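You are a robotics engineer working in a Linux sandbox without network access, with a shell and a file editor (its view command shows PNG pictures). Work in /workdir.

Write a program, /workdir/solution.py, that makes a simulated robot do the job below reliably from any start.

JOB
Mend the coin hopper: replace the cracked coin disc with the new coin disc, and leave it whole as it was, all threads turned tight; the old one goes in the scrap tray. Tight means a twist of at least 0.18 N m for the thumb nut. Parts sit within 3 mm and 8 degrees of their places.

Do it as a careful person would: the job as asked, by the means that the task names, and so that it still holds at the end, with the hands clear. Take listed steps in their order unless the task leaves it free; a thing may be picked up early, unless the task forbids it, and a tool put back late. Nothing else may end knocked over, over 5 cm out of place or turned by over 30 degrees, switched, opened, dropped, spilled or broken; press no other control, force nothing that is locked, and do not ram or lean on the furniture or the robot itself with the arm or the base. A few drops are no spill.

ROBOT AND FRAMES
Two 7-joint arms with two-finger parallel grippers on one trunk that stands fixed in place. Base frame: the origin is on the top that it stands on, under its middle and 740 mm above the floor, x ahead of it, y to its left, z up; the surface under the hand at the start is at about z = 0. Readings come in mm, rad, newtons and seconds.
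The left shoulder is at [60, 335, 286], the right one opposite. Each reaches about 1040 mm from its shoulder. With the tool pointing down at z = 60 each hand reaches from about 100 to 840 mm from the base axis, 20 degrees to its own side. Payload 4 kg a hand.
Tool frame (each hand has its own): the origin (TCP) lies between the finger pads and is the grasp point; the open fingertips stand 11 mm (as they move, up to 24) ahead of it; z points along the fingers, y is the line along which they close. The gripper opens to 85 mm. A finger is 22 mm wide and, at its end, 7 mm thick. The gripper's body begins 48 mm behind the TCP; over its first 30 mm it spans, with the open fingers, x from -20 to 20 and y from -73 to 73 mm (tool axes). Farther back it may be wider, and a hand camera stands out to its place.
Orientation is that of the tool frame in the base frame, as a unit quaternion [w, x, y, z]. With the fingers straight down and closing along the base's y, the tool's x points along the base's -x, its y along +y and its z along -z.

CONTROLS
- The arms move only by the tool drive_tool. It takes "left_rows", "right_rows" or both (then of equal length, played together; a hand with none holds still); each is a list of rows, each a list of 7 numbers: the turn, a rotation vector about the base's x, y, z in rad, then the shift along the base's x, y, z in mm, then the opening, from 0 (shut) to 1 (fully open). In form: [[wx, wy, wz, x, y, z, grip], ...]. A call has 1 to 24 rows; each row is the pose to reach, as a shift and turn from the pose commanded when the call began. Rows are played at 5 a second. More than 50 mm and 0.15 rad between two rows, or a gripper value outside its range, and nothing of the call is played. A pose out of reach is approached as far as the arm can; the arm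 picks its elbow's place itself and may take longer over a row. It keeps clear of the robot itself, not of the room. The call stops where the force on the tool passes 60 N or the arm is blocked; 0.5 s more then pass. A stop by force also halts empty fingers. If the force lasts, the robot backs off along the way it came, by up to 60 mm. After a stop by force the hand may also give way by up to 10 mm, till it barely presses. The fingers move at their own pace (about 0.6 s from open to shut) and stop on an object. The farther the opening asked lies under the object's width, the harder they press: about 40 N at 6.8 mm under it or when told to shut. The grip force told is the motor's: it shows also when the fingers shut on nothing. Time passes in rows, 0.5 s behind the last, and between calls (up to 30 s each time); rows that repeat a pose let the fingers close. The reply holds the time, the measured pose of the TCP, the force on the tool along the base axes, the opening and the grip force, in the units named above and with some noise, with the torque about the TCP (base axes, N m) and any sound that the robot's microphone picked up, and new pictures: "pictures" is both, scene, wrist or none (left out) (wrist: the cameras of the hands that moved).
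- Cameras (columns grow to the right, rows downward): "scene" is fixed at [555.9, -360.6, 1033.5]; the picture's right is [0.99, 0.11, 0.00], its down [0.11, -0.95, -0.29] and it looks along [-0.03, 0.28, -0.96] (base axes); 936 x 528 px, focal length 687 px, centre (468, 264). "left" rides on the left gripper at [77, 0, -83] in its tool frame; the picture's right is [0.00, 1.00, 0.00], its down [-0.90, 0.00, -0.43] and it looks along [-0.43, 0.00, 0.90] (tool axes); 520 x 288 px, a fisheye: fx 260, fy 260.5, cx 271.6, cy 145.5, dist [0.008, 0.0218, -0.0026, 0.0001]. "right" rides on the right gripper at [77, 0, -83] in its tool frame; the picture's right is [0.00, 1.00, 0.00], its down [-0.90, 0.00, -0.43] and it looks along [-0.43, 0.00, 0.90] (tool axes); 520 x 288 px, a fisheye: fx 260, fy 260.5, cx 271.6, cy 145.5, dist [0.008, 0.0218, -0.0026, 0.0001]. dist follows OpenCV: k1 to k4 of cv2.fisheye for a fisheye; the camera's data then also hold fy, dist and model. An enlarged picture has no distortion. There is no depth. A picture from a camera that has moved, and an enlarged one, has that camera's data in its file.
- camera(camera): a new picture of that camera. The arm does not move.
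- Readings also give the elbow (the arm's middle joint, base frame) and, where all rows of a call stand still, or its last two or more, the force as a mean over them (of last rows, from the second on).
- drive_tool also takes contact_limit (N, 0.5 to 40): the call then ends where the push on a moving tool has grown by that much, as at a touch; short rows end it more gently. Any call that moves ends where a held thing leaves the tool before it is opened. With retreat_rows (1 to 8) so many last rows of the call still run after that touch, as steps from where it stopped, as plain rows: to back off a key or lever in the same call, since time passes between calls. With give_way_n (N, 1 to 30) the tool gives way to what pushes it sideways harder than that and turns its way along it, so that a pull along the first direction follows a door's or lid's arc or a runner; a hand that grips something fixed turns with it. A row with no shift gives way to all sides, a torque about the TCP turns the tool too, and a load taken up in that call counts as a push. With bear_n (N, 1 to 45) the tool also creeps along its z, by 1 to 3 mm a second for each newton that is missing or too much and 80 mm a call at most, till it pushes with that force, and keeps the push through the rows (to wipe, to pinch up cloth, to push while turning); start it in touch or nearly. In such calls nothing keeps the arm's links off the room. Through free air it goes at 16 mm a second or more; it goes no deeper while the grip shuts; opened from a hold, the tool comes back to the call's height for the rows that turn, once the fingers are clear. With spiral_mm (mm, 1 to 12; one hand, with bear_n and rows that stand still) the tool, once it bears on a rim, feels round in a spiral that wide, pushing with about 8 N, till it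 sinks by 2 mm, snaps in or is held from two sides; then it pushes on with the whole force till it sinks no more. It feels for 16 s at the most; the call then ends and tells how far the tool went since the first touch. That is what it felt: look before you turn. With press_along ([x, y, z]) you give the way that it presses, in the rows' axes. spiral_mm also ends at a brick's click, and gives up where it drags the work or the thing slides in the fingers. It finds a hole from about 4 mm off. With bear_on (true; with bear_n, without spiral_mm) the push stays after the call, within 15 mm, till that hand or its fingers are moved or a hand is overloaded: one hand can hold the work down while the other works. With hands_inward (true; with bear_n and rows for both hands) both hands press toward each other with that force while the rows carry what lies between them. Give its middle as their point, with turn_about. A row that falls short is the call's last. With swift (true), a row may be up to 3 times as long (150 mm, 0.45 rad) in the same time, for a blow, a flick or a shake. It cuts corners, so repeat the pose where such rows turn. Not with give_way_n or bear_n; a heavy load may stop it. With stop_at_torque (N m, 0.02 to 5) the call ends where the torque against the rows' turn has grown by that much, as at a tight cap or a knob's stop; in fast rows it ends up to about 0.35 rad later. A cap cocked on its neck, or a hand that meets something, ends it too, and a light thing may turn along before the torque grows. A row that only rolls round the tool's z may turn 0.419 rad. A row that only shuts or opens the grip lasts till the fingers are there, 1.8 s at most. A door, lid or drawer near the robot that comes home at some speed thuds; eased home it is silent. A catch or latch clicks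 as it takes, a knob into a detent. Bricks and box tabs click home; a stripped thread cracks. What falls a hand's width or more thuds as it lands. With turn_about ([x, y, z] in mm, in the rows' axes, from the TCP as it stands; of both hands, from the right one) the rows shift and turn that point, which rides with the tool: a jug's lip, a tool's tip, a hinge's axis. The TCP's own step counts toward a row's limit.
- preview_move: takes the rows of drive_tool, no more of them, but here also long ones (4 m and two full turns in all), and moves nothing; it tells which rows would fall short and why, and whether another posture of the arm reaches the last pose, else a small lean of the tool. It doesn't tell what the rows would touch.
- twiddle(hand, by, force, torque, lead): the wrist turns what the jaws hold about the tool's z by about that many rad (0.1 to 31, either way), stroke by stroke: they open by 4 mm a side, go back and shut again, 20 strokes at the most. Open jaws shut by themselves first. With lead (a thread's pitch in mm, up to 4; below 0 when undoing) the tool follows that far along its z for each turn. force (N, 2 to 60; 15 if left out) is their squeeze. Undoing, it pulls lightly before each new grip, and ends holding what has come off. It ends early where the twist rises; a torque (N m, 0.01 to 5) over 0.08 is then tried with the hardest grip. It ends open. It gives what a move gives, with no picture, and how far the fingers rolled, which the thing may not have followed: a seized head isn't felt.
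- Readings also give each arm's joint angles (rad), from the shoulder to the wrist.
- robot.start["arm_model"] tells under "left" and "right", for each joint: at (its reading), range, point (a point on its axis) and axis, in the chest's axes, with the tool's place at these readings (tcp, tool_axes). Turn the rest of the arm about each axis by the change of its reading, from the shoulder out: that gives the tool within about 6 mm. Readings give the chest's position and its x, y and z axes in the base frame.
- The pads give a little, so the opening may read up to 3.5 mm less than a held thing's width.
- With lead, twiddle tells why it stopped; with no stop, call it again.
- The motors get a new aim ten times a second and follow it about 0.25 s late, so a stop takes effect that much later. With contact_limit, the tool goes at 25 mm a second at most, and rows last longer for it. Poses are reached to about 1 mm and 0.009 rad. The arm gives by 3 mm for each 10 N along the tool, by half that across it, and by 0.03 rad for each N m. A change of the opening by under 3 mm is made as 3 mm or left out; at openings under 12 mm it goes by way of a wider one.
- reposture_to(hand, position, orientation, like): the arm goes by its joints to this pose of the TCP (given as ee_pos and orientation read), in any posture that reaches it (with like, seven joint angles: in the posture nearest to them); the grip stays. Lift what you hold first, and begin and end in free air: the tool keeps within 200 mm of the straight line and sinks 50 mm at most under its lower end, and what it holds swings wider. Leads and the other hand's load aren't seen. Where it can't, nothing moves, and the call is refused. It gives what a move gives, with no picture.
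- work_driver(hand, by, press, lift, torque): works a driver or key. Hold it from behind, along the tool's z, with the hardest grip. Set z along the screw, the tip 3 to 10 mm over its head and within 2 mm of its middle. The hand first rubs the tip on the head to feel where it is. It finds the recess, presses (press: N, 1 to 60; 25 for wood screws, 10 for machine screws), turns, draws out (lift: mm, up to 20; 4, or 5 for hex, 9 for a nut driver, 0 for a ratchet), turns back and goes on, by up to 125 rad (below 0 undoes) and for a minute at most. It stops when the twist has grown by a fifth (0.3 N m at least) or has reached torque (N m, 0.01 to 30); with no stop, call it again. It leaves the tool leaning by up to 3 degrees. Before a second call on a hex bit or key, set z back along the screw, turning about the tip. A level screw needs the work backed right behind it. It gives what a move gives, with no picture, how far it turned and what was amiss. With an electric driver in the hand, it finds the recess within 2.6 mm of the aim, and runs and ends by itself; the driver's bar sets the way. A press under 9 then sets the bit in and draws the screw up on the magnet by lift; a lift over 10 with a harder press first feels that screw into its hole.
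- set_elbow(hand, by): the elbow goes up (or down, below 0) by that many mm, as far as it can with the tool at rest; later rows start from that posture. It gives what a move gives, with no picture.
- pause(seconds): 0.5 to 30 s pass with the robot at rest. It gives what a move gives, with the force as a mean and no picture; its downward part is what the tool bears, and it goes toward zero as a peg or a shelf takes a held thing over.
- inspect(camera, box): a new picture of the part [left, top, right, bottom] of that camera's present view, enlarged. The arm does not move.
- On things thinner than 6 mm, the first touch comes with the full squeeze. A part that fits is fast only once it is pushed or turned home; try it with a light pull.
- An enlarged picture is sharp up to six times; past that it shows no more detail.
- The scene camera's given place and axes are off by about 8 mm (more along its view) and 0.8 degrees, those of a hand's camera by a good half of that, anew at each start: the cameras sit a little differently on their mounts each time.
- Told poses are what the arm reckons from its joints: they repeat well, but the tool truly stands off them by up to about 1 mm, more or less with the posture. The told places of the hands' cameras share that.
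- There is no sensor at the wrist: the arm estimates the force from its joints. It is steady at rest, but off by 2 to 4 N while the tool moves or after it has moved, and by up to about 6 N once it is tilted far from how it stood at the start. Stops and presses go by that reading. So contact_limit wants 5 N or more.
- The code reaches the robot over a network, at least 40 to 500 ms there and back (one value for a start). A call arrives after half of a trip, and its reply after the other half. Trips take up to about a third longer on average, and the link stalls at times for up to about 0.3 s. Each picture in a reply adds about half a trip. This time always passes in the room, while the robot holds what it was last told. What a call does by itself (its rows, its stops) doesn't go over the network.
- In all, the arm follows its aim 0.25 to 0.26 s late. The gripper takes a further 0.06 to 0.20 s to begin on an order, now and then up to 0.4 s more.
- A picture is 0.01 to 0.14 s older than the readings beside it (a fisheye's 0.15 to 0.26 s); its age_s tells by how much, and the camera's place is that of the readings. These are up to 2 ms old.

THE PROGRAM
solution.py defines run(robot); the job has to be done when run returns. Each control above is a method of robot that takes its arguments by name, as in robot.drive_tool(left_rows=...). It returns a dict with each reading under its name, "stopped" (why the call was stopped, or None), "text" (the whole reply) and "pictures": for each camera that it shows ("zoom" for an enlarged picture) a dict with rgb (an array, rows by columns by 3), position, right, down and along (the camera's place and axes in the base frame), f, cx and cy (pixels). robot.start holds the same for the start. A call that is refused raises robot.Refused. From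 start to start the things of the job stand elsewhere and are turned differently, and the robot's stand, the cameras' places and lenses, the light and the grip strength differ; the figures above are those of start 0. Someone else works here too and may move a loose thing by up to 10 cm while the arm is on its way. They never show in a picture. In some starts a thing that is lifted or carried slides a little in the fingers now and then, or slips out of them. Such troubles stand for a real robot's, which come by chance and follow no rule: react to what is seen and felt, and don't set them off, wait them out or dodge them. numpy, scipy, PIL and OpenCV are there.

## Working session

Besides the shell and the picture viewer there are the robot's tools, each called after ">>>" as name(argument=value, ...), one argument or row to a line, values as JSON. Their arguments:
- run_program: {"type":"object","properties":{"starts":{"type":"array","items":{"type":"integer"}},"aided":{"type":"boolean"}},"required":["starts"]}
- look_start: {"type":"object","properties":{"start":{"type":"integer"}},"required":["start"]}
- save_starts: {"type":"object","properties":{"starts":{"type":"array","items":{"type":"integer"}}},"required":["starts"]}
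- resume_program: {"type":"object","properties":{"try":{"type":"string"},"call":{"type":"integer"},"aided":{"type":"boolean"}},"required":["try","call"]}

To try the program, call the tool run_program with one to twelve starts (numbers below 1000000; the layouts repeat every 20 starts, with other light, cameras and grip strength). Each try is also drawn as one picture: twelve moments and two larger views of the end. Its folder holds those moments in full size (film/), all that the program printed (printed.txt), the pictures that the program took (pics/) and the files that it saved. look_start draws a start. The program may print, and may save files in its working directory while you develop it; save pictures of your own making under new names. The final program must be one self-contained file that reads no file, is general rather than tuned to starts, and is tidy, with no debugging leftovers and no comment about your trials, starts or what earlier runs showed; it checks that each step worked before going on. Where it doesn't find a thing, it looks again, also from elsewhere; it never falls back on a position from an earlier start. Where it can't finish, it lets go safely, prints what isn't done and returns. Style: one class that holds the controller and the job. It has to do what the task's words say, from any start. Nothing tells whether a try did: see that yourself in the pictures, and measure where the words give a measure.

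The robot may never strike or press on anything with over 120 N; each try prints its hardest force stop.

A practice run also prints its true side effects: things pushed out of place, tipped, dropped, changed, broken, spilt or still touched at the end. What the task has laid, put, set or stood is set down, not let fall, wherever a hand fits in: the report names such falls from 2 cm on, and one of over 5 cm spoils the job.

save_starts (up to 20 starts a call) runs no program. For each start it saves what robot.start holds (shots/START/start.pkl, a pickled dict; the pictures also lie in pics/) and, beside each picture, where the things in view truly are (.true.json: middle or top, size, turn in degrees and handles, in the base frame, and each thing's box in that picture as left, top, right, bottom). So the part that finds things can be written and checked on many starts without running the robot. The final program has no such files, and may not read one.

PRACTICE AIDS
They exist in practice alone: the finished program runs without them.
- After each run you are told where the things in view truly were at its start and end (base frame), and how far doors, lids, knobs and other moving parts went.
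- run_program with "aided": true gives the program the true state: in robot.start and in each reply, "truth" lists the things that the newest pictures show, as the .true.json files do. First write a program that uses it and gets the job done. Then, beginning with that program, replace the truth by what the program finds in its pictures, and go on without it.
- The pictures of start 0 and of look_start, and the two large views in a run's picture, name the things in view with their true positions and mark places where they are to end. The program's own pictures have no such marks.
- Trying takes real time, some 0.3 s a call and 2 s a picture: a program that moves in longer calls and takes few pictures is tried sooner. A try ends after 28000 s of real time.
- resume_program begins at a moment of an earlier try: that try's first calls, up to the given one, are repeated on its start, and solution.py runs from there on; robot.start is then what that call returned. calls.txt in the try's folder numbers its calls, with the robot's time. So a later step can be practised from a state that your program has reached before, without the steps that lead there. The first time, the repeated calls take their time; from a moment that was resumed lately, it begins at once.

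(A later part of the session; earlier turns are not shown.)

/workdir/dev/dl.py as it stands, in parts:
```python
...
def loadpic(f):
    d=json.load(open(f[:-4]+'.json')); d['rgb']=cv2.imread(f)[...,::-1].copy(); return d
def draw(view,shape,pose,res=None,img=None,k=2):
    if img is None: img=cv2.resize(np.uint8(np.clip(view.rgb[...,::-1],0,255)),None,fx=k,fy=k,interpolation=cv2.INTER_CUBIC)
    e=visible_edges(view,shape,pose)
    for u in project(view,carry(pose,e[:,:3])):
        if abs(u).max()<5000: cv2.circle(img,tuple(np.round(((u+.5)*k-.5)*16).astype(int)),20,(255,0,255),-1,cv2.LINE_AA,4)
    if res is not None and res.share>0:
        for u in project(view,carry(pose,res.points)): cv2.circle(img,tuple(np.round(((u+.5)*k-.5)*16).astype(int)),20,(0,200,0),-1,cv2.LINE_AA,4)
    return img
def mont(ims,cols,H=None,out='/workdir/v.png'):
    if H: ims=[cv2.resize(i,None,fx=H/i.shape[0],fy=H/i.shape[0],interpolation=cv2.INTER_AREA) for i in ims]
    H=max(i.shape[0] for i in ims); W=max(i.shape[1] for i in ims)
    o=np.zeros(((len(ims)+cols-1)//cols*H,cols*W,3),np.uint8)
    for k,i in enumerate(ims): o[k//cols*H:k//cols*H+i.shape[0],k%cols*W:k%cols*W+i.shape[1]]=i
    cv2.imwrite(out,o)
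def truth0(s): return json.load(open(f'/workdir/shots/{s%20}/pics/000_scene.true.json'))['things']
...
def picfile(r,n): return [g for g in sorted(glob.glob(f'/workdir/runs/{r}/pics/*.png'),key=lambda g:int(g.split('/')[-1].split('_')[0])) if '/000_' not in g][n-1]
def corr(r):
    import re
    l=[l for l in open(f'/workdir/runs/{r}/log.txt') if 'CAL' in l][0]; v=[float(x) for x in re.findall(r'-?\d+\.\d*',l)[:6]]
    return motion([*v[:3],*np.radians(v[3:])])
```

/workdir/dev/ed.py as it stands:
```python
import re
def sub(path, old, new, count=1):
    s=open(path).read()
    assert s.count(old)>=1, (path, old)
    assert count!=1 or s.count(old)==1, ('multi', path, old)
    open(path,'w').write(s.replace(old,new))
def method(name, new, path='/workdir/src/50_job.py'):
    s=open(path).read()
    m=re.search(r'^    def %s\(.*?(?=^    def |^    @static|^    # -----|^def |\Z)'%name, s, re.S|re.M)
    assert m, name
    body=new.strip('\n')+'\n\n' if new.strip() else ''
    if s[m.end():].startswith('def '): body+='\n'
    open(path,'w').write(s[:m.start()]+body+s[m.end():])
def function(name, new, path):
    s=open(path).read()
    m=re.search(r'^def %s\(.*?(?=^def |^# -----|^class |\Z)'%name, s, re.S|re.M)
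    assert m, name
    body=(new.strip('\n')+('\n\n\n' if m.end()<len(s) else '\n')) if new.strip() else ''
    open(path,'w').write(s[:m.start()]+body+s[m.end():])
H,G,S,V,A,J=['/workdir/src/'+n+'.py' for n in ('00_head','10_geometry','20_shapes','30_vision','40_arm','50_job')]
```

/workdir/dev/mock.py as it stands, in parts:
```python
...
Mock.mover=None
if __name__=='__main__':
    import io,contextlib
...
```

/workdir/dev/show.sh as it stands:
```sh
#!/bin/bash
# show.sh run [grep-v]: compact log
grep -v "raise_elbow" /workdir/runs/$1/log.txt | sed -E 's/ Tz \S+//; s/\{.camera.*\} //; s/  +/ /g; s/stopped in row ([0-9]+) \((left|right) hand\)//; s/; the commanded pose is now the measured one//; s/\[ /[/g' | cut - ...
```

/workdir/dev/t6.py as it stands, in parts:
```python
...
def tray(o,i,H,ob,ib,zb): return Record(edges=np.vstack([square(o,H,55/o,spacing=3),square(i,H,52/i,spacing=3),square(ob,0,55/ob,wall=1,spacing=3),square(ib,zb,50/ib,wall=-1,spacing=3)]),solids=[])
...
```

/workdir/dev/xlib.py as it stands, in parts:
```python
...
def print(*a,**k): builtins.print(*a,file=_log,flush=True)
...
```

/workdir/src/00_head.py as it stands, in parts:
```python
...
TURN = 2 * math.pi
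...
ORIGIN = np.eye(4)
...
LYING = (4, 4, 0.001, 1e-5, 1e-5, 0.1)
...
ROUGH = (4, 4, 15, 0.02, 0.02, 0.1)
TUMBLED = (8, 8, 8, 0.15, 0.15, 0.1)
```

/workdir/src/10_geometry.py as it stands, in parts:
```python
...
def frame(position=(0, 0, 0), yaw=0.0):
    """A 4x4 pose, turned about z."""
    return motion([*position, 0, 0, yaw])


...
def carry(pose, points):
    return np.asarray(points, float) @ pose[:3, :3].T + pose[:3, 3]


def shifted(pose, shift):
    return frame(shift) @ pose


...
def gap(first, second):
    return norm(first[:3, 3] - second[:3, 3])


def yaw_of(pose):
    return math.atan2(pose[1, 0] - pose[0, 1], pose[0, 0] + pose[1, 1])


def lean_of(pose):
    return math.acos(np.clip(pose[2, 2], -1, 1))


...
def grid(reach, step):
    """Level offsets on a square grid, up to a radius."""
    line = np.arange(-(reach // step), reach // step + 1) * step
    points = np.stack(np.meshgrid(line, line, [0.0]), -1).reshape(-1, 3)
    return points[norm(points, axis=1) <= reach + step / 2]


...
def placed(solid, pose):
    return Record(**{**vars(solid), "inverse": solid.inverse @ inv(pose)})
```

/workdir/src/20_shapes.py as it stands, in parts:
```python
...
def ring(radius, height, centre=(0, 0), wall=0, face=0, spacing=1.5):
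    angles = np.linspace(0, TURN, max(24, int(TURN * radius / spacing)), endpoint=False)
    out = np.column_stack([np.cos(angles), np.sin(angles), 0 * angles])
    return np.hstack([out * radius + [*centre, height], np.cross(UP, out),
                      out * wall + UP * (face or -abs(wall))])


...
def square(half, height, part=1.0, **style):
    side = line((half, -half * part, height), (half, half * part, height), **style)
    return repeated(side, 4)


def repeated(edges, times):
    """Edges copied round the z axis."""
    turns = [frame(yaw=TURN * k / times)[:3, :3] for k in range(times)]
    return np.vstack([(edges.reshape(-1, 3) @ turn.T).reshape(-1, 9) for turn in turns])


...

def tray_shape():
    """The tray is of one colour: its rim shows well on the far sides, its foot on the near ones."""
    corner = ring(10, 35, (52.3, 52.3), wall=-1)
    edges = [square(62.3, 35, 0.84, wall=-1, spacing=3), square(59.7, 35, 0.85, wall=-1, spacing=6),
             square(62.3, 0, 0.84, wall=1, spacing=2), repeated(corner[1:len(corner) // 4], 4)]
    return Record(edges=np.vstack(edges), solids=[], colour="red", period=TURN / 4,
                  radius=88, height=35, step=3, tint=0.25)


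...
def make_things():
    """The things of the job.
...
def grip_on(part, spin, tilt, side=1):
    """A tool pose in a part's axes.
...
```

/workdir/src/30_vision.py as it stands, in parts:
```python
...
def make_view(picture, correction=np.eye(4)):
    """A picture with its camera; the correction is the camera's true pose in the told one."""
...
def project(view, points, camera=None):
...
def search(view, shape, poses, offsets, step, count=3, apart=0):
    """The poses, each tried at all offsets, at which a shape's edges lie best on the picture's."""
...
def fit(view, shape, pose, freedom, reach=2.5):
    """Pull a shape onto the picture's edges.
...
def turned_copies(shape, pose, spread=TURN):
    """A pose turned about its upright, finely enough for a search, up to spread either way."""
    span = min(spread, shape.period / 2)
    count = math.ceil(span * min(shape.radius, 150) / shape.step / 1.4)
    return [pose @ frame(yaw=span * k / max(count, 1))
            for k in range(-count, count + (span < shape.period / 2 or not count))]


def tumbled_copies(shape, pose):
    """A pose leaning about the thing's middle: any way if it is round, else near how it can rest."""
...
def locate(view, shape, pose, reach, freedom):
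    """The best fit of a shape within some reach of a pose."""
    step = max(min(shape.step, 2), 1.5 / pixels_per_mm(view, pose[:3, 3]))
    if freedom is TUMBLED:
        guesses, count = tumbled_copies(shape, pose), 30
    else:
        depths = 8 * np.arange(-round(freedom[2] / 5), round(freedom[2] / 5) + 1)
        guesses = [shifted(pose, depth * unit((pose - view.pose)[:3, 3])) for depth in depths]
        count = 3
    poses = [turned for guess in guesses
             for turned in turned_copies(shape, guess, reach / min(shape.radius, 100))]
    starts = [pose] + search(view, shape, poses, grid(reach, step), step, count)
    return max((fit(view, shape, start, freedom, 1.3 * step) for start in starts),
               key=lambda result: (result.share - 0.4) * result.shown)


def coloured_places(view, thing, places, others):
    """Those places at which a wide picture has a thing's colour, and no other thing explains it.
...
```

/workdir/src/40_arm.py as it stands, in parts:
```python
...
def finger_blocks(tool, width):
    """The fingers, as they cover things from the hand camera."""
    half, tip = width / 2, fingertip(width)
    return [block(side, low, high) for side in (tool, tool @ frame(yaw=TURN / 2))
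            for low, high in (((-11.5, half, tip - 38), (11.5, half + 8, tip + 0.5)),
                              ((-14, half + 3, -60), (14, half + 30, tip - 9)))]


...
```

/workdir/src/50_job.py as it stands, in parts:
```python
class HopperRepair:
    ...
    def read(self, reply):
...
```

```bash
cd /workdir && W=150 bash dev/show.sh 044_start13 | sed -n '/Done: lay the cracked/,$p' | grep -vE 'inspect|camera' | head -12;  grep SIGHT runs/044_start13/log.txt | grep -v NONE | awk '{k=$2$3; a[k]=$0} END{for(k in a) print a[k]}' | cut -c1-150; echo; W=170 bash dev/show.sh 044_start17 | sed -n '/DROP cracked/,$p' | grep -vE 'inspect|camera|NONE' | head -40
```

```text
>>> Done: lay the cracked disc in the scrap tray.
344 791s r go_aloft/take_route/follow 3 [88. -728.1 399.9] r2.60 l0.00 sw-0.08 j-1.2,0.2,0.4 e [0.1 -0.1 -0.1] F [0.1, 0.7, -1.9] w 85.1 g 0.1 
345 793s l travel/take_route/follow 6 [84. -85.3 143. ] r0.59 l0.21 sw-0.04 j1.4,0.6,-0.0 e [0. 0. -0.2] F [0.0, -0.2, 0.9] w 35.0 g 0.1 
346 794s l travel/take_route/follow 1 [92.8 -72.3 143.3] r0.48 l0.19 sw-0.03 j1.4,0.5,-0.0 e [0. 0.2 0.1] F [-0.5, -1.7, 0.6] w 35.0 g 0.1 
347 796s l travel/take_route/follow 6 [190.1 -243.7 142.5] r-0.17 l0.03 sw-0.11 j1.3,0.8,-0.1 e [0.7 -0.2 -0.7] F [0.5, -0.1, 2.0] w 35.0 g 0.0 
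348 797s l travel/take_route/follow 1 [209.9 -269.5 143.1] r-0.28 l0.00 sw-0.14 j1.3,0.9,-0.1 e [-0.3 0.5 -0.1] F [-1.2, -0.5, 1.4] w 35.0 g 0.1 
349 798s l travel/take_route/follow 4 [210.8 -270. 76.1] r-0.28 l0.00 sw-0.13 j1.3,0.9,-0.1 e [0.6 0. 0.1] F [0.3, -0.4, 2.4] w 35.0 g 0.0 
 SIGHT new coin disc share 0.10/0.96 cpu 0.7 NONE
 SIGHT new coin disc share 0.64/0.81 cpu 8.5 [558. -98.6 18.2] -168.3 lean 160.5 err [364.9 237. -0.7] yaw -42.3 tilt 0
353 811s l let_go/recover/slide 5 [210.9 -270.6 136.4] r-0.28 l0.00 sw-0.14 j1.3,0.9,-0.1 e [0.1 -0.6 0.3] F [0.5, -0.9, 1.8] w 35.0 g 0.1 
354 812s l let_go/recover/slide 2 [210.6 -270.9 165.4] r-0.28 l0.00 sw-0.14 j1.3,0.9,-0.1 e [-0.3 -0.3 0.4] F [1.2, -0.3, -0.2] w 35.0 g 0.0 
355 815s l travel/take_route/follow 9 [180.1 -40.1 260.5] r0.00 l0.00 sw-0.04 j1.2,0.2,-0.1 e [0.2 -0.1 0.5] F [0.2, -1.0, -1.3] w 35.0 g 0.0 
   SIGHT first thumb nut share 0.83/0.89 cpu 7.9 [ 309.1 -191.5   16.3] -57.0 lean 179.4 err [-0.   0.5 -1.2] yaw -0.0 tilt 180
   SIGHT scrap tray share 0.67/0.61 cpu 0.5 [   5.5 -153.1   -0. ] -19.0 lean 0.0 err [-13.5   3.9  -0.5] yaw 0.0 tilt 0
   SIGHT new coin disc share 0.64/0.81 cpu 8.5 [558.  -98.6  18.2] -168.3 lean 160.5 err [364.9 237.   -0.7] yaw -42.3 tilt 0
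   SIGHT second thumb nut share 0.82/0.62 cpu 0.3 [421.1 433.1  -0. ] 49.4 lean 0.0 err [ 0.1  0.1 -0.5] yaw -0.0 tilt 0
   SIGHT spindle cap share 0.82/1.03 cpu 6.5 [436.1 236.7  12.8] 43.1 lean 87.4 err [ 0.6 -0.4 -0.7] yaw -0.0 tilt 87
   SIGHT cracked coin disc share 0.90/0.96 cpu 8.5 [  11.6 -154.4    3.3] -39.9 lean 0.1 err [-0.4  0.5 -1.2] yaw 0.1 tilt 0
   SIGHT bowl share 0.76/0.77 cpu 0.9 [ 371.9 -288.8   -0. ] -137.7 lean 0.0 err [-0.1  0.2 -0. ] yaw 0.3 tilt 0
   SIGHT stirrer share 0.83/0.95 cpu 13.9 [ 304.8 -113.2   -1.5] -32.4 lean 0.3 err [-0.1 -0.1 -1.5] yaw -0.4 tilt 0
   SIGHT hopper share 0.93/0.77 cpu 1.5 [180.1   0.2  -0. ] -90.0 lean 0.1 err [ 0.   0.1 -0. ] yaw 0.0 tilt 0

 DROP cracked coin disc scene from [1. -1. 132.] to [(array([1., 3., 87.]), 11)]
 DROP cracked coin disc left from [1. -1. 132.] to [(array([1., 3., 87.]), 11)]
174 396s l travel/take_route/follow 1 [398.2 -19. 164.6] r0.03 l0.21 sw-0.05 j0.7,0.4,-0.1 e [0.4 -0.7 -0.4] F [1.3, 0.8, -0.3] w 0.0 g 28.2 
>>> Trouble: the cracked coin disc slipped out of the fingers.
175 398s l _run_code/recover/set_jaws 1 [398.2 -19. 164.6] r0.03 l0.21 sw-0.05 j0.7,0.4,-0.1 e [0.4 -0.7 -0.4] F [1.2, 0.8, -0.2] w 34.7 g 0.0 
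187 438s l travel/take_route/follow 4 [400.1 -21. 240.3] r0.00 l0.01 sw-0.07 j0.7,0.5,-0.1 e [-0.3 -0.1 0.3] F [0.0, 0.6, -0.7] w 85.1 g 0.1 
196 481s l travel/take_route/follow 3 [400.1 -21. 240.3] r0.00 l0.01 sw-0.07 j0.7,0.5,-0.1 e [0.2 -0.6 0.3] F [0.0, 0.7, -0.8] w 85.1 g 0.0 
205 525s r go_aloft/take_route/follow 9 [333.5 -618.2 399.5] r2.60 l0.00 sw-0.00 j-0.8,0.2,0.1 e [-1. -0.6 -0.5] F [0.9, -2.8, 0.6] w 85.1 g 0.0 
206 527s l travel/take_route/follow 7 [399.8 -200.4 239.2] r-0.00 l0.01 sw-0.11 j1.0,0.9,-0.1 e [-0.2 -0. -0.8] F [0.8, 1.9, -0.6] w 85.1 g 0.1 
 SIGHT cracked coin disc share 0.62/0.90 cpu 3.3 [400.7 -17.6 80.9] 22.0 lean 168.8 err [-0.9 -2.3 -15.4] yaw -3.0 tilt 11
213 561s l travel/take_route/follow 16 [404.1 -72.5 156.9] r1.40 l0.47 sw0.32 j1.4,0.7,0.5 e [-0.2 -0.1 -0.4] F [2.1, -0.6, 1.3] w 85.1 g 0.0 
215 565s l travel/take_route/follow 9 [397.9 -19. 121.6] r2.01 l0.68 sw0.44 j1.4,1.0,0.6 e [0.4 0.3 0.2] F [1.5, -1.4, 1.6] w 85.1 g 0.1 
 SIGHT cracked coin disc share 0.84/0.87 cpu 7.8 [401. -18. 81.7] 33.3 lean 168.7 err [-0.5 -2.8 -14.6] yaw 8.3 tilt 11
218 576s l take/descend/slide 2 [392.8 -37.3 104.6] r2.05 l0.67 sw0.19 j1.3,1.0,0.3 e [-0.1 0.2 -0.4] F [2.4, 0.0, 0.9] w 85.1 g 0.0 
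219 579s l descend/lower/slide 7 {'contact_limit': 8} [399.8 -20.8 83.3] r2.02 l0.67 sw0.20 j1.2,1.0,0.3 e [0.1 0.6 0.2] F [1.6, -1.1, 0.3] w 85.1 g 0.1 
220 580s l bring_near/take/set_jaws 1 [399.3 -21.7 83.4] r2.01 l0.68 sw0.18 j1.2,1.0,0.2 e [-0.4 -0.3 0.3] F [-0.8, -3.4, 1.5] w 82.8 g 34.5 
221 582s l bring_near/take/slide 3 [399.8 -21.6 127.9] r2.01 l0.68 sw0.18 j1.2,0.9,0.3 e [0.1 -0.2 -0.2] F [1.6, -1.3, -1.3] w 82.8 g 34.3 
222 583s r go_aloft/take_route/follow 3 [333.8 -617.8 399.5] r2.60 l0.00 sw-0.00 j-0.8,0.2,0.1 e [-0.7 -0.2 -0.5] F [0.9, -2.8, 0.6] w 85.1 g 0.1 
223 586s l travel/take_route/follow 9 [333.9 -27.3 128.1] r1.44 l0.22 sw-0.03 j1.0,0.5,-0.0 e [-0.2 -0.1 -0.1] F [0.4, 0.2, -1.1] w 82.8 g 34.1 
224 588s l travel/take_route/follow 9 [272.4 -22.8 128.5] r0.88 l0.24 sw-0.30 j0.6,0.6,-0.5 e [0.6 -0.1 0.3] F [0.7, 1.0, 0.2] w 82.8 g 34.8 
226 592s l travel/take_route/follow 9 [214.4 -8.5 127.7] r0.31 l0.70 sw-0.37 j0.8,0.9,-0.4 e [0.1 0.7 -0.5] F [1.4, -1.9, -0.4] w 82.8 g 34.7 
228 596s l travel/take_route/follow 5 [185.1 1.6 128.4] r-0.01 l0.96 sw-0.32 j1.0,1.1,-0.3 e [0.3 -0.2 0.2] F [2.0, -2.4, 0.8] w 82.8 g 34.8 
230 598s l travel/take_route/follow 4 [184.4 1.9 69.2] r0.00 l0.95 sw-0.21 j1.1,1.1,-0.2 e [-0.4 0.1 0.2] F [0.2, -0.5, 0.0] w 82.8 g 34.5 
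 HOLD cracked coin disc share 0.79/0.82 [2.5 -0.1 4.2] lean 75.8 err [-5.5 13.4 3.1] yaw 29.7 tilt 104
232 600s l set_aside/set_down/slide 2 {'contact_limit': 9} [184.1 1.8 53.2] r-0.01 l0.96 sw-0.22 j1.1,1.2,-0.2 e [-0.4 0.2 -0.3] F [0.8, -1.5, 0.9] w 82.8 g 34.6 
233 602s l set_down/lower/slide 4 {'contact_limit': 6} [184.4 1.9 44.4] r-0.01 l0.97 sw-0.22 j1.1,1.2,-0.2 e [-0.1 0.3 3.9] F [-0.3, 0.1, 1.5] w 82.8 g 34.4 STOP : the fo
234 604s l set_down/release/set_jaws 1 [184.4 1.9 44.3] r-0.01 l0.97 sw-0.22 j1.1,1.2,-0.2 e [0. 0. -0.1] F [-0.1, -0.1, 1.0] w 85.1 g 0.1 
235 605s l set_down/release/slide 4 [192.6 -20.5 77.3] r-0.01 l0.97 sw-0.22 j1.1,1.2,-0.2 e [0.2 -0.7 0.1] F [-0.3, -0.9, -1.7] w 85.1 g 0.1 
243 646s l travel/take_route/follow 10 [183.8 3.7 239.7] r-0.00 l0.00 sw-0.09 j0.9,0.2,-0.3 e [-0.1 0.2 -0.3] F [-0.1, 1.6, -0.7] w 85.1 g 0.0 
 SIGHT cracked coin disc share 0.94/0.88 cpu 8.1 [203.1 -39.5 19.4] 159.5 lean 173.0 err [-0.4 -0.6 -1. ] yaw -0.5 tilt 173
246 657s r go_aloft/take_route/follow 3 [333.8 -617.8 399.5] r2.60 l0.00 sw-0.00 j-0.8,0.2,0.1 e [-0.7 -0.2 -0.5] F [0.6, -3.1, 0.5] w 85.1 g 0.0 
247 659s l travel/take_route/follow 6 [187.8 -7.6 239.4] r0.57 l0.19 sw-0.05 j1.0,0.1,-0.3 e [-0.1 -0.4 -0.3] F [0.7, 1.8, -0.7] w 85.1 g 0.0 
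248 661s l travel/take_route/follow 6 [192.5 -17.8 239.4] r1.14 l0.37 sw-0.07 j1.3,0.2,-0.3 e [0.4 0.1 -0.3] F [1.0, 2.0, 0.7] w 85.1 g 0.1 
249 663s l travel/take_route/follow 6 [195.9 -28.5 239.9] r1.70 l0.55 sw-0.09 j1.5,0.4,-0.2 e [-0.3 0.2 0.2] F [1.5, 0.1, 0.2] w 85.1 g 0.2 
250 665s l travel/take_route/follow 6 [200.5 -39.6 239.9] r2.27 l0.73 sw-0.04 j1.5,0.7,-0.0 e [0.1 -0.1 0.2] F [2.0, -1.9, 1.7] w 85.1 g 0.1 
251 666s l travel/take_route/follow 2 [201.7 -43.2 239.1] r2.46 l0.79 sw-0.01 j1.5,0.8,0.0 e [-0.1 -0.1 -0.6] F [2.4, -1.0, 1.9] w 85.1 g 0.1 
252 668s l travel/take_route/follow 7 [201.5 -42.8 116.9] r2.46 l0.79 sw0.01 j1.5,0.9,0.0 e [-0.3 0.3 50.5] F [-0.2, -1.0, 1.4] w 85.1 g 0.0 
>>> Trouble: the left arm falls short.
253 670s l _run_code/recover/slide 4 [201.6 -42.8 165.3] r2.46 l0.79 sw0.01 j1.5,0.8,0.1 e [0.1 0. 0.3] F [2.8, -0.5, 0.4] w 85.1 g 0.1 
254 671s r go_aloft/take_route/follow 3 [333.9 -617.8 399.5] r2.60 l0.00 sw-0.00 j-0.8,0.2,0.1 e [-0.6 -0.2 -0.5] F [0.6, -2.9, 0.5] w 85.1 g 0.0 
```

```bash
cd /workdir && grep -h "SIGHT scrap" runs/04[04]_*/log.txt | grep -v NONE | sed -E 's/.*share (\S+).*err/\1/; s/tilt.*//; s/ +/ /g' | tr '\n' ';'; echo; grep -B2 -E "SIGHT (new|scrap)" runs/044_start13/log.txt | grep -E 'pic|SIGHT' | cut -c1-140 | tail -11
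```

```text
0.81/1.02 [-11. -5.9 -4.8] yaw -0.0 ;0.55/1.01 [-8.8 -0.5 -6.6] yaw 1.5 ; SIGHT scrap tray share 0.74/1.01 cpu 0.2 [749.5 47.7 -5.1] -15.1 lean 0.6 ;0.89/0.61 [-1.1 1.6 -0.5] yaw -0.2 ;0.67/0.78 [-1. 1.4 -0.5] yaw -0.1 ;0.83/1.00 [ 2.4 -9.3 -15.9] yaw 0.2 ;0.82/1.01 [ 9.6 7.5 -29.6] yaw -0.3 ;0.79/0.73 [-0.4 1.2 -0.5] yaw 0.4 ;0.62/0.77 [-0.1 1.1 -0.5] yaw 0.4 ;0.76/1.01 [-9.6 1.7 -7.8] yaw -0.5 ; SIGHT scrap tray share 0.81/1.03 cpu 0.2 [ 8.4 -158.1 7.3] -19.0 lean 0.4 ;0.67/0.61 [-13.5 3.9 -0.5] yaw 0.0 ; SIGHT scrap tray share 0.71/1.00 cpu 0.2 [ 76.6 -117.1 -5.8] 30.1 lean 0.5 ;0.55/0.73 [ 0.3 0.8 -0.5] yaw 0.2 ;0.56/0.77 [ 0.2 0.5 -0.5] yaw 0.2 ; SIGHT scrap tray share 0.87/1.01 cpu 0.2 [757.7 0.1 -38.8] -20.5 lean 0.2 ;0.66/1.01 [ 6.9 -6.4 -0.1] yaw -0.1 ;0.65/0.74 [-0.1 0.4 -0.5] yaw 0.2 ;0.59/0.77 [-4.1 1.7 -0.5] yaw 0.2 ; SIGHT scrap tray share 0.78/1.01 cpu 0.2 [764.4 35.4 -25.5] 24.8 lean 0.5 ;0.65/0.60 [ 0.2 -0.5 -0.5] yaw -0.3 ;0.65/0.70 [-0. -0.3 -0.5] yaw -0.4 ;0.78/1.01 [ 0.9 -11.7 -27.4] yaw -0.4 ; SIGHT scrap tray share 0.83/1.00 cpu 0.2 [688.7 87.2 -8.6] -0.4 lean 1.4 ;0.71/1.01 [ 8.2 34.9 -25.8] yaw 0.1 ;0.70/0.76 [-0.9 -0.2 -0.5] yaw -0.2 ;0.60/0.78 [-0.9 -0.3 -0.5] yaw -0.2 ;
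6 inspect {'camera': 'scene', 'box': [499, 297, 553, 350]} spot/sight/zoom pic 6
   SIGHT new coin disc share 0.84/0.99 cpu 0.4 [ 201.1 -268.8    1.9] -31.8 lean 0.5 err [-9.8 -0.9  1.4] yaw 0.2 tilt 0
7 inspect {'camera': 'scene', 'box': [383, 309, 476, 404]} spot/sight/zoom pic 7
   SIGHT scrap tray share 0.81/1.03 cpu 0.2 [   8.4 -158.1    7.3] -19.0 lean 0.4 
333 inspect {'camera': 'left', 'box': [63, 0, 464, 268]} measure/sight/zoom pic 67
   SIGHT scrap tray share 0.67/0.61 cpu 0.5 [   5.5 -153.1   -0. ] -19.0 lean 0.0 err [-13.5   3.9  -0.5] yaw 0.0 tilt 0
350 inspect {'camera': 'left', 'box': [167, 61, 355, 233]} measure/sight/zoom pic 72
   SIGHT new coin disc share 0.10/0.96 cpu 0.7 NONE
351 camera {'camera': 'left'} take/find/picture pic 73
352 inspect {'camera': 'left', 'box': [0, 231, 63, 287]} spot/sight/zoom pic 74
   SIGHT new coin disc share 0.64/0.81 cpu 8.5 [558.  -98.6  18.2] -168.3 lean 160.5 err [364.9 237.   -0.7] yaw -42.3 tilt 0
```

```bash
cd /workdir && cat > /tmp/t.py <<'E'
exec(open('/workdir/dev/dl.py').read())
T=make_things(); r='044_start13'; C=corr(r); ims=[]
v=make_view(loadpic(picfile(r,67)),C)
for p in ((5.5,-153.1),(19,-157)):
    f=fit(v,T.tray.shape,frame((*p,0),math.radians(-19)),LYING); print(f.share,f.shown,f.pose[:3,3]); ims.append(draw(v,T.tray.shape,f.pose,f,k=1))
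for n in (73,74): ims.append(cv2.imread(picfile(r,n)))
mont(ims,2,380)
E
python /tmp/t.py
```

```text
0.5482456140350878 1.027027027027027 [   5.4  -152.97   -0.  ]
0.4847161572052402 1.0315315315315314 [  17.71 -157.22   -0.  ]
```

View /workdir/v.png

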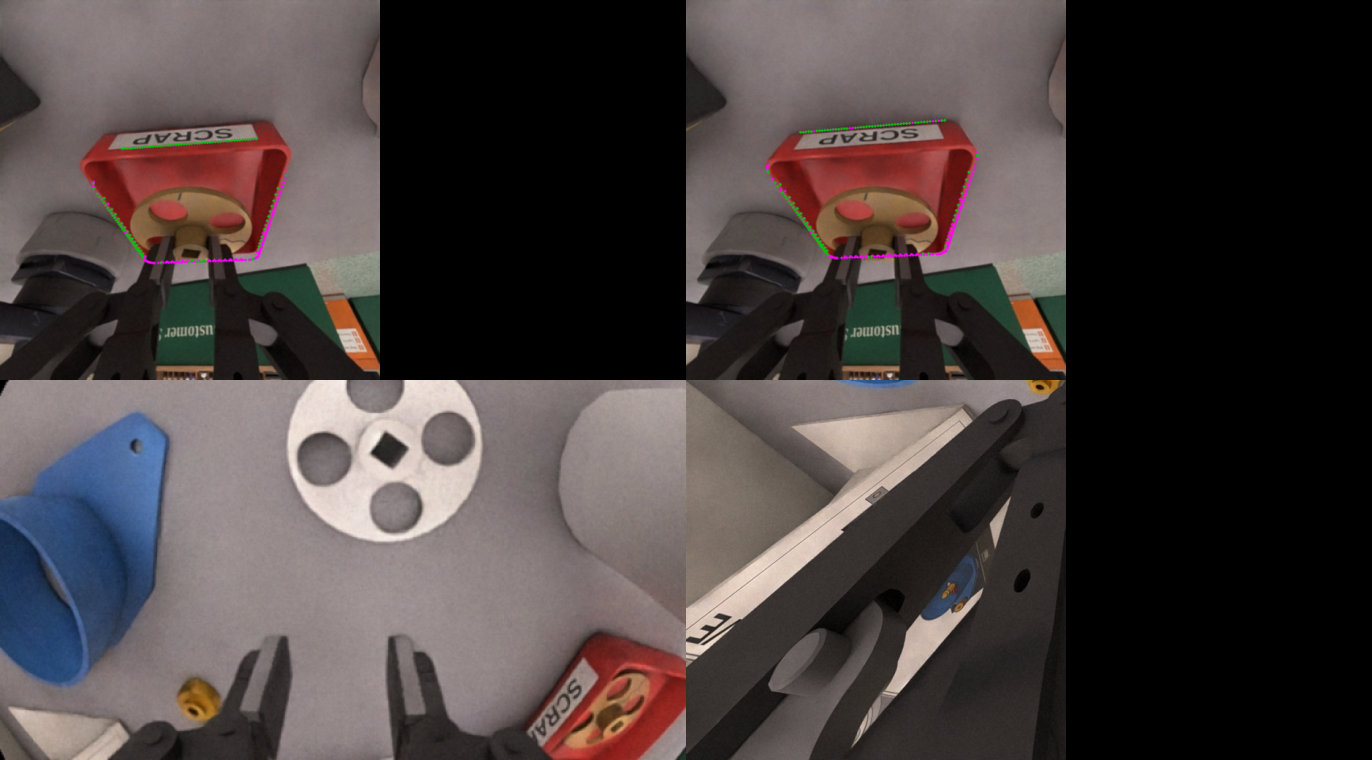

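```bash
cd /workdir && grep "SIGHT bowl" runs/044_start4/log.txt | awk '{print $4}' | sort -r | head -8 | tr '\n' ' '; cat > dev/t_tray.py <<'E'
exec(open('/workdir/dev/dl.py').read())
import re
T=make_things(); cases=[]
for r in sorted(os.listdir('runs')):
    if r[:3] not in ('041','043','044','040'): continue
    lines=open(f'runs/{r}/log.txt').read().split('\n'); s=int(r.split('start')[1]); k=0
    for i,l in enumerate(lines):
        m=re.match(r'\s+SIGHT scrap tray share (\S+)/\S+ cpu \S+ \[(.*?)\] (\S+)',l)
        if not m: continue
        n=int(lines[i-1].split('pic')[-1]); sc='scene' in lines[i-1]; held='measure' in lines[i-1] and k==0; k+='measure' in lines[i-1]
        v=make_view(loadpic(picfile(r,n)),ORIGIN if sc else corr(r)); P=frame([float(x) for x in m[2].split()],math.radians(float(m[3])))
        if not sc:
            mount=np.eye(4); mount[:3,:3]=Rotation.from_matrix(np.array([[0,1,0],[-.9,0,-.43],[-.43,0,.9]]).T).as_matrix(); mount[:3,3]=(77,0,-83)
            tool=v.told@inv(mount); v.hidden=finger_blocks(tool,24 if held else 36)
            if held: v.hidden+=[placed(x,tool@inv(grip_on(T.old,0,0))) for x in T.old.bulk]
            t=[t for t in truth0(s) if t['name']=='scrap'][0]; c=t.get('top') or t.get('centre')
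            if norm(P[:2,3]-c[:2])<20: P=frame((*c[:2],0),yaw_of(P))
        cases.append((r,n,sc,v,P))
def variant(k):
    sh=tray_shape(); corner=ring(10,35,(52.3,52.3)); inner=ring(7.4,35,(52.3,52.3))
    if k==1: sh.edges=np.vstack([sh.edges,square(59.7,35,0.85,wall=1,spacing=3)])
    if k==2: sh.edges=np.vstack([square(62.3,35,0.84,wall=-1,spacing=3),square(59.7,35,0.85,spacing=4),square(62.3,0,0.84,wall=1,spacing=3),repeated(corner[1:len(corner)//4],4)])
    if k==3: sh.edges=np.vstack([square(62.3,35,0.84,wall=-1,spacing=3),square(59.7,35,0.85,spacing=5),square(62.3,0,0.84,wall=1,spacing=3),repeated(ring(10,35,(52.3,52.3),wall=-1)[1:10],4),repeated(ring(10,0,(52.3,52.3),wall=1)[1:10],4)])
    return sh
if __name__=='__main__':
  for k in map(int,sys.argv[1:]):
    sh=variant(k); rng=np.random.default_rng(0); E=[];S=[];SS=[];bad=[]
    for r,n,sc,v,P in cases:
        if sc: SS.append(locate(v,sh,P,9,ROUGH).share); continue
        for j in range(3):
            f=locate(v,sh,shifted(P,(*rng.uniform(-14,14,2),0)),30,LYING); e=gap(f.pose,P); E.append(e); S.append(f.share)
            if e>4: bad.append(f'{r[:3]}_{r[9:]}:{n} {e:.0f}')
    print(k,len(E),'err',np.percentile(E,[50,90,100]),'share',np.percentile(S,[0,5,50]),'scene',np.percentile(SS,[0,5,50]),sorted(set(bad)))
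E
python dev/t_tray.py 0 1 & python dev/t_tray.py 2 3; wait
```

```text
0.83/0.62 0.59/0.66 0.53/0.77 0.51/0.77 0.50/0.84 0.50/0.66 0.45/0.91 0.45/0.91 2 192 err [ 0.84  2.29 14.67] share [0.39 0.49 0.65] scene [0.47 0.53 0.67] ['041_253:32 14', '043_273:32 15', '044_15:44 4']
3 192 err [ 0.93  3.13 19.35] share [0.39 0.5  0.64] scene [0.47 0.55 0.69] ['041_226:36 4', '041_253:32 19', '041_253:35 16', '041_255:35 11', '043_273:32 15', '043_273:35 14', '044_13:67 14']
0 192 err [ 1.    4.38 16.04] share [0.48 0.56 0.66] scene [0.6  0.63 0.78] ['040_3:12 4', '040_56:63 4', '041_226:36 8', '041_243:12 6', '041_253:32 14', '041_253:35 16', '041_259:32 4', '041_259:35 5', '043_270:32 4', '043_273:32 15', '043_273:35 14', '044_13:67 14', '044_15:41 9', '044_19:47 5', '044_19:50 4']
1 192 err [ 0.96  3.13 14.67] share [0.44 0.47 0.64] scene [0.48 0.54 0.68] ['040_56:63 4', '041_226:36 4', '041_253:32 14', '043_273:32 15', '043_273:35 14', '043_275:36 11', '044_13:67 14', '044_15:44 10']
```

```bash
cd /workdir && cat > /tmp/t.py <<'E'
__name__='x'
exec(open('/workdir/dev/t_tray.py').read())
ims=[]; sh=variant(2)
for r,n,sc,v,P in cases:
    if (r[:3]+'_'+r[9:],n) in (('041_253',32),('043_273',32),('044_15',44),('041_259',32)):
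        f=fit(v,sh,P,LYING); print(r,f.share,f.pose[:3,3]-P[:3,3]); im=draw(v,sh,f.pose,f,k=2); u=project(v,carry(P,sh.edges[:,:3]))*2
        a=np.maximum(u.min(0)-30,0).astype(int); b=(u.max(0)+30).astype(int); ims.append(im[a[1]:b[1],a[0]:b[0]])
mont(ims,2,430)
E
python /tmp/t.py
```

```text
041_start253 0.4601226993865031 [ 0.41 -0.58 -0.  ]
041_start259 0.6470588235294118 [ 0.37  0.22 -0.  ]
043_start273 0.5029940119760479 [-0.05 -0.71 -0.  ]
044_start15 0.44878048780487806 [ 0.44  0.14 -0.  ]
```

View /workdir/v.png

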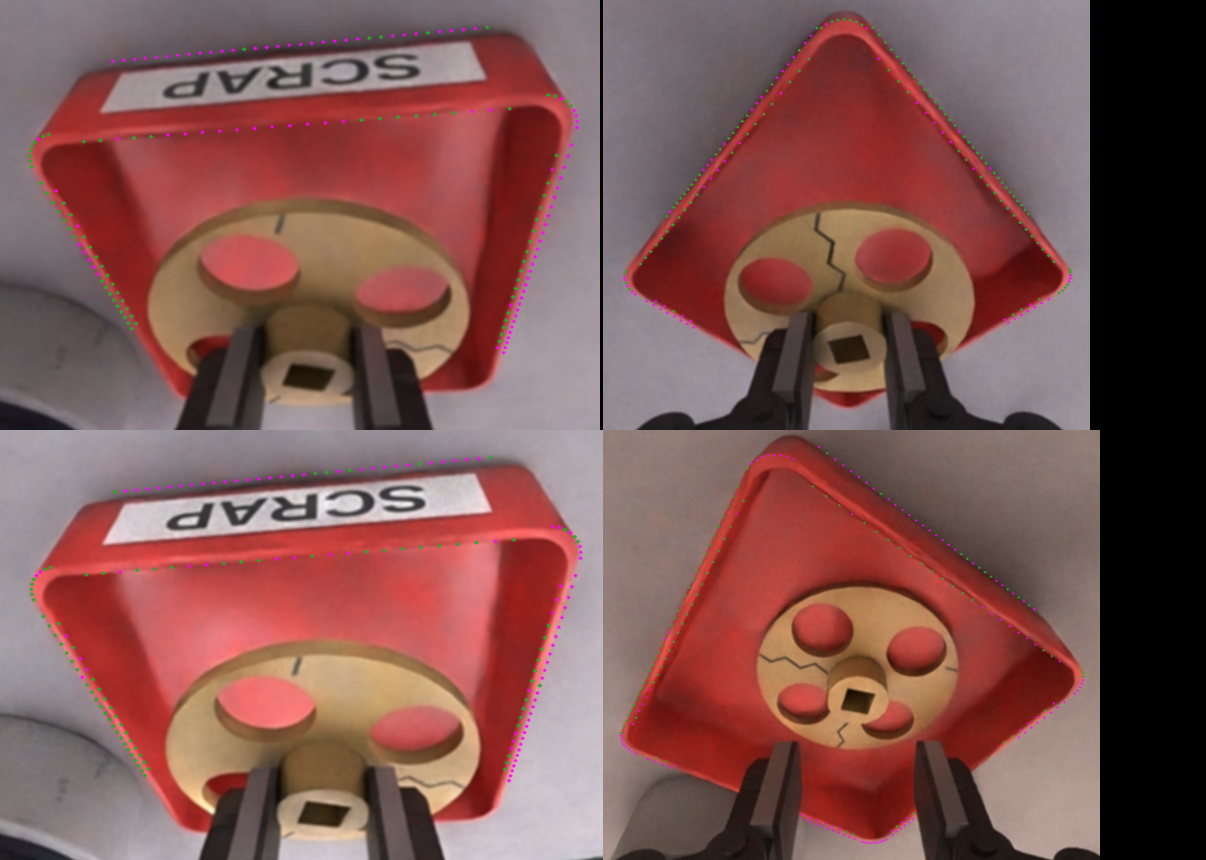

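```bash
cd /workdir && cat > /tmp/t.py <<'E'
__name__='x'
exec(open('/workdir/dev/t_tray.py').read())
def mk(p):
    sh=tray_shape(); o,h,i,hi,f,hf,r=p; c=ring(r,h,(o-r,o-r))
    sh.edges=np.vstack([square(o,h,0.84,wall=-1,spacing=3),square(i,hi,0.85,spacing=4),square(f,hf,0.84,wall=1,spacing=3),repeated(c[1:len(c)//4],4)]); return sh
cs=[c for c in cases if not c[2]][::2]+[c for c in cases if c[2]][::3]
def score(p):
    sh=mk(p); return np.mean([fit(v,sh,P,ROUGH if sc else LYING).share for r,n,sc,v,P in cs])
p=np.array([62.3,35,59.7,35,62.3,0,10.]); best=score(p); print(best)
for st in (1,.5,.5,.25):
    for k in range(7):
        for s in (-1,1):
            while True:
                q=p.copy(); q[k]+=s*st*(2 if k in (1,3,5,6) else 1); x=score(q)
                if x>best+.001: p,best=q,x
                else: break
    print(p,best,flush=True)
E
timeout 570 python /tmp/t.py
```

```text
0.6289399004798859
[62.3 35.  59.7 35.  61.3 -2.  10. ] 0.6427382001243142
[61.8 35.  59.2 36.  61.3 -3.  10. ] 0.6918373418078564
[61.8 35.  59.2 36.  60.8 -5.  10. ] 0.6980207009026049
[61.8  35.5  59.2  36.   60.55 -5.   10.  ] 0.7026030451876631
```

```bash
cd /workdir && cat > /tmp/t.py <<'E'
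__name__='x'
exec(open('/workdir/dev/t_tray.py').read())
def mk(f,hf,near,sp=3):
    sh=tray_shape(); o,h,i,r=61.8,35.5,59.2,10; c=ring(r,h,(o-r,o-r),wall=0 if near else -1)
    sh.edges=np.vstack([square(o,h,0.84,wall=-1,spacing=3),square(i,h,0.85,spacing=4,wall=0 if near else -1),square(f,hf,0.84,wall=1,spacing=sp),repeated(c[1:len(c)//4],4)]); return sh
for a in eval(sys.argv[1]):
    sh=mk(*a); rng=np.random.default_rng(0); E=[];S=[];SS=[];bad=[]
    for r,n,sc,v,P in cases:
        if sc: SS.append(locate(v,sh,P,9,ROUGH).share); continue
        for j in range(2):
            f=locate(v,sh,shifted(P,(*rng.uniform(-14,14,2),0)),30,LYING); e=gap(f.pose,P); E.append(e); S.append(f.share)
            if e>4: bad.append(f'{r[:3]}_{r[9:]}:{n} {e:.0f}')
    print(a,len(E),'err',np.percentile(E,[50,90,100]),'share',np.percentile(S,[0,5,50]),'scene',np.percentile(SS,[0,5,50]),sorted(set(bad)),flush=True)
E
python /tmp/t.py "[(61.5,0,1),(61.5,0,0),(61,-2,1)]" & python /tmp/t.py "[(61,0,1),(61.5,-1,1),(60.6,-4,1)]"; wait
```

```text
(61, 0, 1) 128 err [ 1.18  1.89 13.36] share [0.48 0.53 0.74] scene [0.46 0.5  0.71] ['043_273:32 13']
(61.5, 0, 1) 128 err [ 1.16  1.97 13.39] share [0.46 0.51 0.74] scene [0.48 0.52 0.69] ['041_253:32 13', '043_273:35 13', '044_13:67 13']
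(61.5, -1, 1) 128 err [ 1.12  1.89 13.38] share [0.44 0.51 0.74] scene [0.45 0.52 0.66] ['041_253:32 13']
(61.5, 0, 0) 128 err [ 1.09  2.22 13.21] share [0.51 0.56 0.74] scene [0.53 0.63 0.77] ['041_226:36 7', '041_243:12 5', '041_253:32 13', '043_273:35 13']
(60.6, -4, 1) 128 err [1.16 1.9  4.91] share [0.43 0.51 0.74] scene [0.46 0.5  0.69] ['041_226:36 5']
(61, -2, 1) 128 err [ 1.15  1.89 13.4 ] share [0.45 0.51 0.74] scene [0.46 0.52 0.68] ['041_253:32 13']
```

```bash
cd /workdir && cat > /tmp/e.py <<'E'
exec(open('/workdir/dev/ed.py').read())
sub(V,"search(view, shape, poses, grid(reach, step), step, count)","search(view, shape, poses, grid(reach, step), step, count, reach / 5)")
E
python /tmp/e.py; sed -i 's/wall=0 if near else -1)$/wall=0 if near else -1,spacing=cs)/; s/sp=3)/sp=3,cs=1.5,isp=4)/; s/spacing=4,wall/spacing=isp,wall/' /tmp/t.py; python /tmp/t.py "[(61,0,1),(61,0,0),(61,0,1,3,1.5,8)]" & python /tmp/t.py "[(61,0,1,5,1,6),(61,0,1,4,1.5,6),(61,-1,1,4,2,6)]"; wait
```

```text
(61, 0, 1, 5, 1, 6) 128 err [1.16 1.84 3.09] share [0.5  0.52 0.77] scene [0.5  0.54 0.71] []
(61, 0, 1) 128 err [ 1.18  1.89 13.36] share [0.48 0.52 0.74] scene [0.46 0.5  0.71] ['041_253:32 12', '043_273:32 13']
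(61, 0, 1, 4, 1.5, 6) 128 err [ 1.17  1.9  13.38] share [0.47 0.53 0.77] scene [0.49 0.52 0.72] ['041_253:32 12', '043_273:32 13']
(61, 0, 0) 128 err [ 1.15  2.08 14.73] share [0.5  0.55 0.74] scene [0.49 0.62 0.76] ['041_253:32 12', '041_253:35 15', '043_273:32 13']
(61, -1, 1, 4, 2, 6) 128 err [ 1.13  1.89 13.23] share [0.44 0.5  0.76] scene [0.52 0.53 0.69] ['041_253:32 13', '043_273:35 13']
(61, 0, 1, 3, 1.5, 8) 128 err [ 1.14  2.   14.74] share [0.49 0.55 0.79] scene [0.51 0.56 0.7 ] ['041_253:32 12', '041_253:35 15', '043_273:32 13', '043_273:35 13']
```

```bash
cd /workdir && cat > /tmp/e.py <<'E'
exec(open('/workdir/dev/ed.py').read())
sub(V,"step, count, reach / 5)","step, count)")
function('tray_shape','''def tray_shape():
    """The tray is of one colour, so the outer edge of its rim shows only on the far sides."""
    corner = ring(10, 35.5, (51.8, 51.8), spacing=1)
    edges = [square(61.8, 35.5, 0.84, wall=-1, spacing=3), square(59.2, 35.5, 0.85, spacing=6),
             square(61, 0, 0.84, wall=1, spacing=5), repeated(corner[1:len(corner) // 4], 4)]
    return Record(edges=np.vstack(edges), solids=[], colour="red", period=TURN / 4,
                  radius=88, height=35, step=3, tint=0.25)
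''',S)
E
python /tmp/e.py; python dev/t_tray.py 0 & cat > /tmp/t2.py <<'E'
exec(open('/workdir/dev/dl.py').read())
T=make_things(); b=T.bowl; b.lost=True; r='044_start4'; C=corr(r); ims=[]
L=open(f'runs/{r}/log.txt').read().split('\n'); W=[(int(l.split('pic')[-1]),'scene' in l) for l in L if 'find/picture' in l][:4]
for n,sc in W:
    c=ORIGIN if sc else C
    v=make_view(loadpic(picfile(r,n)),c); pl=coloured_places(v,b,grid(150,3)+(300,-180,0),[])
    g=search(v,b.shape,turned_copies(b.shape,frame()),pl,3,3,40); print(n,sc,[(x[:2,3],round(math.degrees(yaw_of(x)))) for x in g])
    z=make_view(loadpic(picfile(r,n+1)),c); f=locate(z,b.shape,g[0],14,TUMBLED); f2=locate(z,b.shape,f.pose,14,TUMBLED)
    for x in (f,f2): print('  ',round(x.share,2),x.pose[:3,3],np.degrees([yaw_of(x.pose),lean_of(x.pose)]))
    ims.append(draw(z,b.shape,f2.pose,f2,k=1))
mont(ims,2,330)
E
python /tmp/t2.py; wait
```

```text
22 False [(array([ 294., -177.]), -35), (array([ 330., -195.]), -5), (array([ 336., -153.]), 42)]
   0.51 [ 305.45 -177.5     4.23] [-33.76  11.37]
   0.53 [ 304.87 -177.52    7.9 ] [-33.56  15.47]
26 True [(array([ 303., -189.]), -35), (array([ 336., -159.]), 44), (array([ 267., -207.]), 46)]
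   0.32 [ 306.34 -185.95    0.31] [-32.46  10.24]
   0.32 [ 309.96 -180.79    0.23] [-28.6   15.09]
30 False [(array([ 300., -177.]), -35), (array([ 318., -213.]), -39), (array([ 345., -162.]), 18)]
   0.51 [ 305.88 -176.76    6.53] [-32.54  12.12]
   0.56 [ 305.2  -176.88    9.81] [-32.69  11.21]
34 True [(array([ 303., -186.]), -32), (array([ 270., -210.]), 48), (array([ 207., -162.]), 88)]
   0.34 [ 301.16 -186.81    3.32] [-31.59   8.13]
   0.32 [ 303.62 -186.42    1.86] [-32.12   9.01]
0 192 err [1.17 1.87 3.39] share [0.47 0.52 0.76] scene [0.5  0.54 0.71] []
```

View /workdir/v.png

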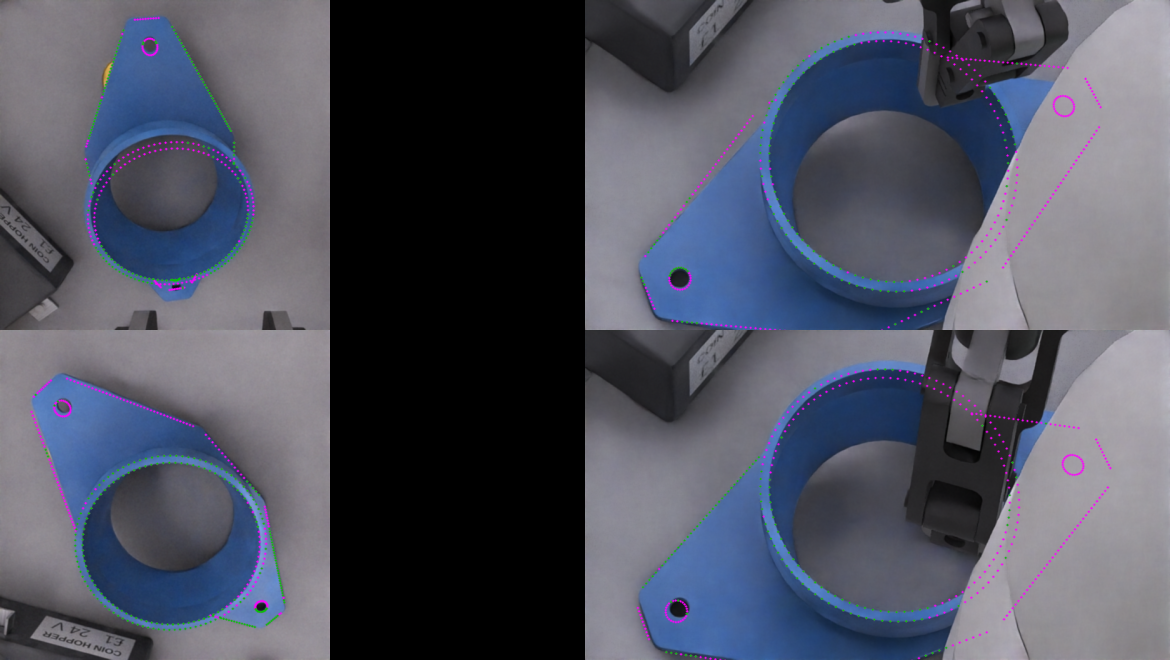

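```bash
cd /workdir && cat > /tmp/e.py <<'E'
exec(open('/workdir/dev/ed.py').read())
sub(V,"""        guesses, count = tumbled_copies(shape, pose), 30
""","""        guesses, count, pull = tumbled_copies(shape, pose), 30, max(1.3 * step, shape.radius / 13)
""")
sub(V,"""        count = 3
""","""        count, pull = 3, 1.3 * step
""")
sub(V,"fit(view, shape, start, freedom, 1.3 * step) for","fit(view, shape, start, freedom, pull) for")
E
python /tmp/e.py; python /tmp/t2.py
```

```text
22 False [(array([ 294., -177.]), -35), (array([ 330., -195.]), -5), (array([ 336., -153.]), 42)]
   0.86 [ 304.25 -177.54   10.83] [-33.45  10.44]
   0.86 [ 304.26 -177.55   10.84] [-33.45  10.45]
26 True [(array([ 303., -189.]), -35), (array([ 336., -159.]), 44), (array([ 267., -207.]), 46)]
   0.34 [ 305.95 -186.18    0.71] [-32.63  10.06]
   0.34 [ 305.98 -186.2     0.87] [-32.59  10.12]
30 False [(array([ 300., -177.]), -35), (array([ 318., -213.]), -39), (array([ 345., -162.]), 18)]
   0.83 [ 304.75 -177.74   10.47] [-33.66  10.6 ]
   0.82 [ 304.74 -177.78   10.53] [-33.68  10.59]
34 True [(array([ 303., -186.]), -32), (array([ 270., -210.]), 48), (array([ 207., -162.]), 88)]
   0.33 [ 306.28 -185.85   -0.35] [-32.62  10.02]
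   0.33 [ 306.21 -185.92   -0.18] [-32.63  10.01]
```

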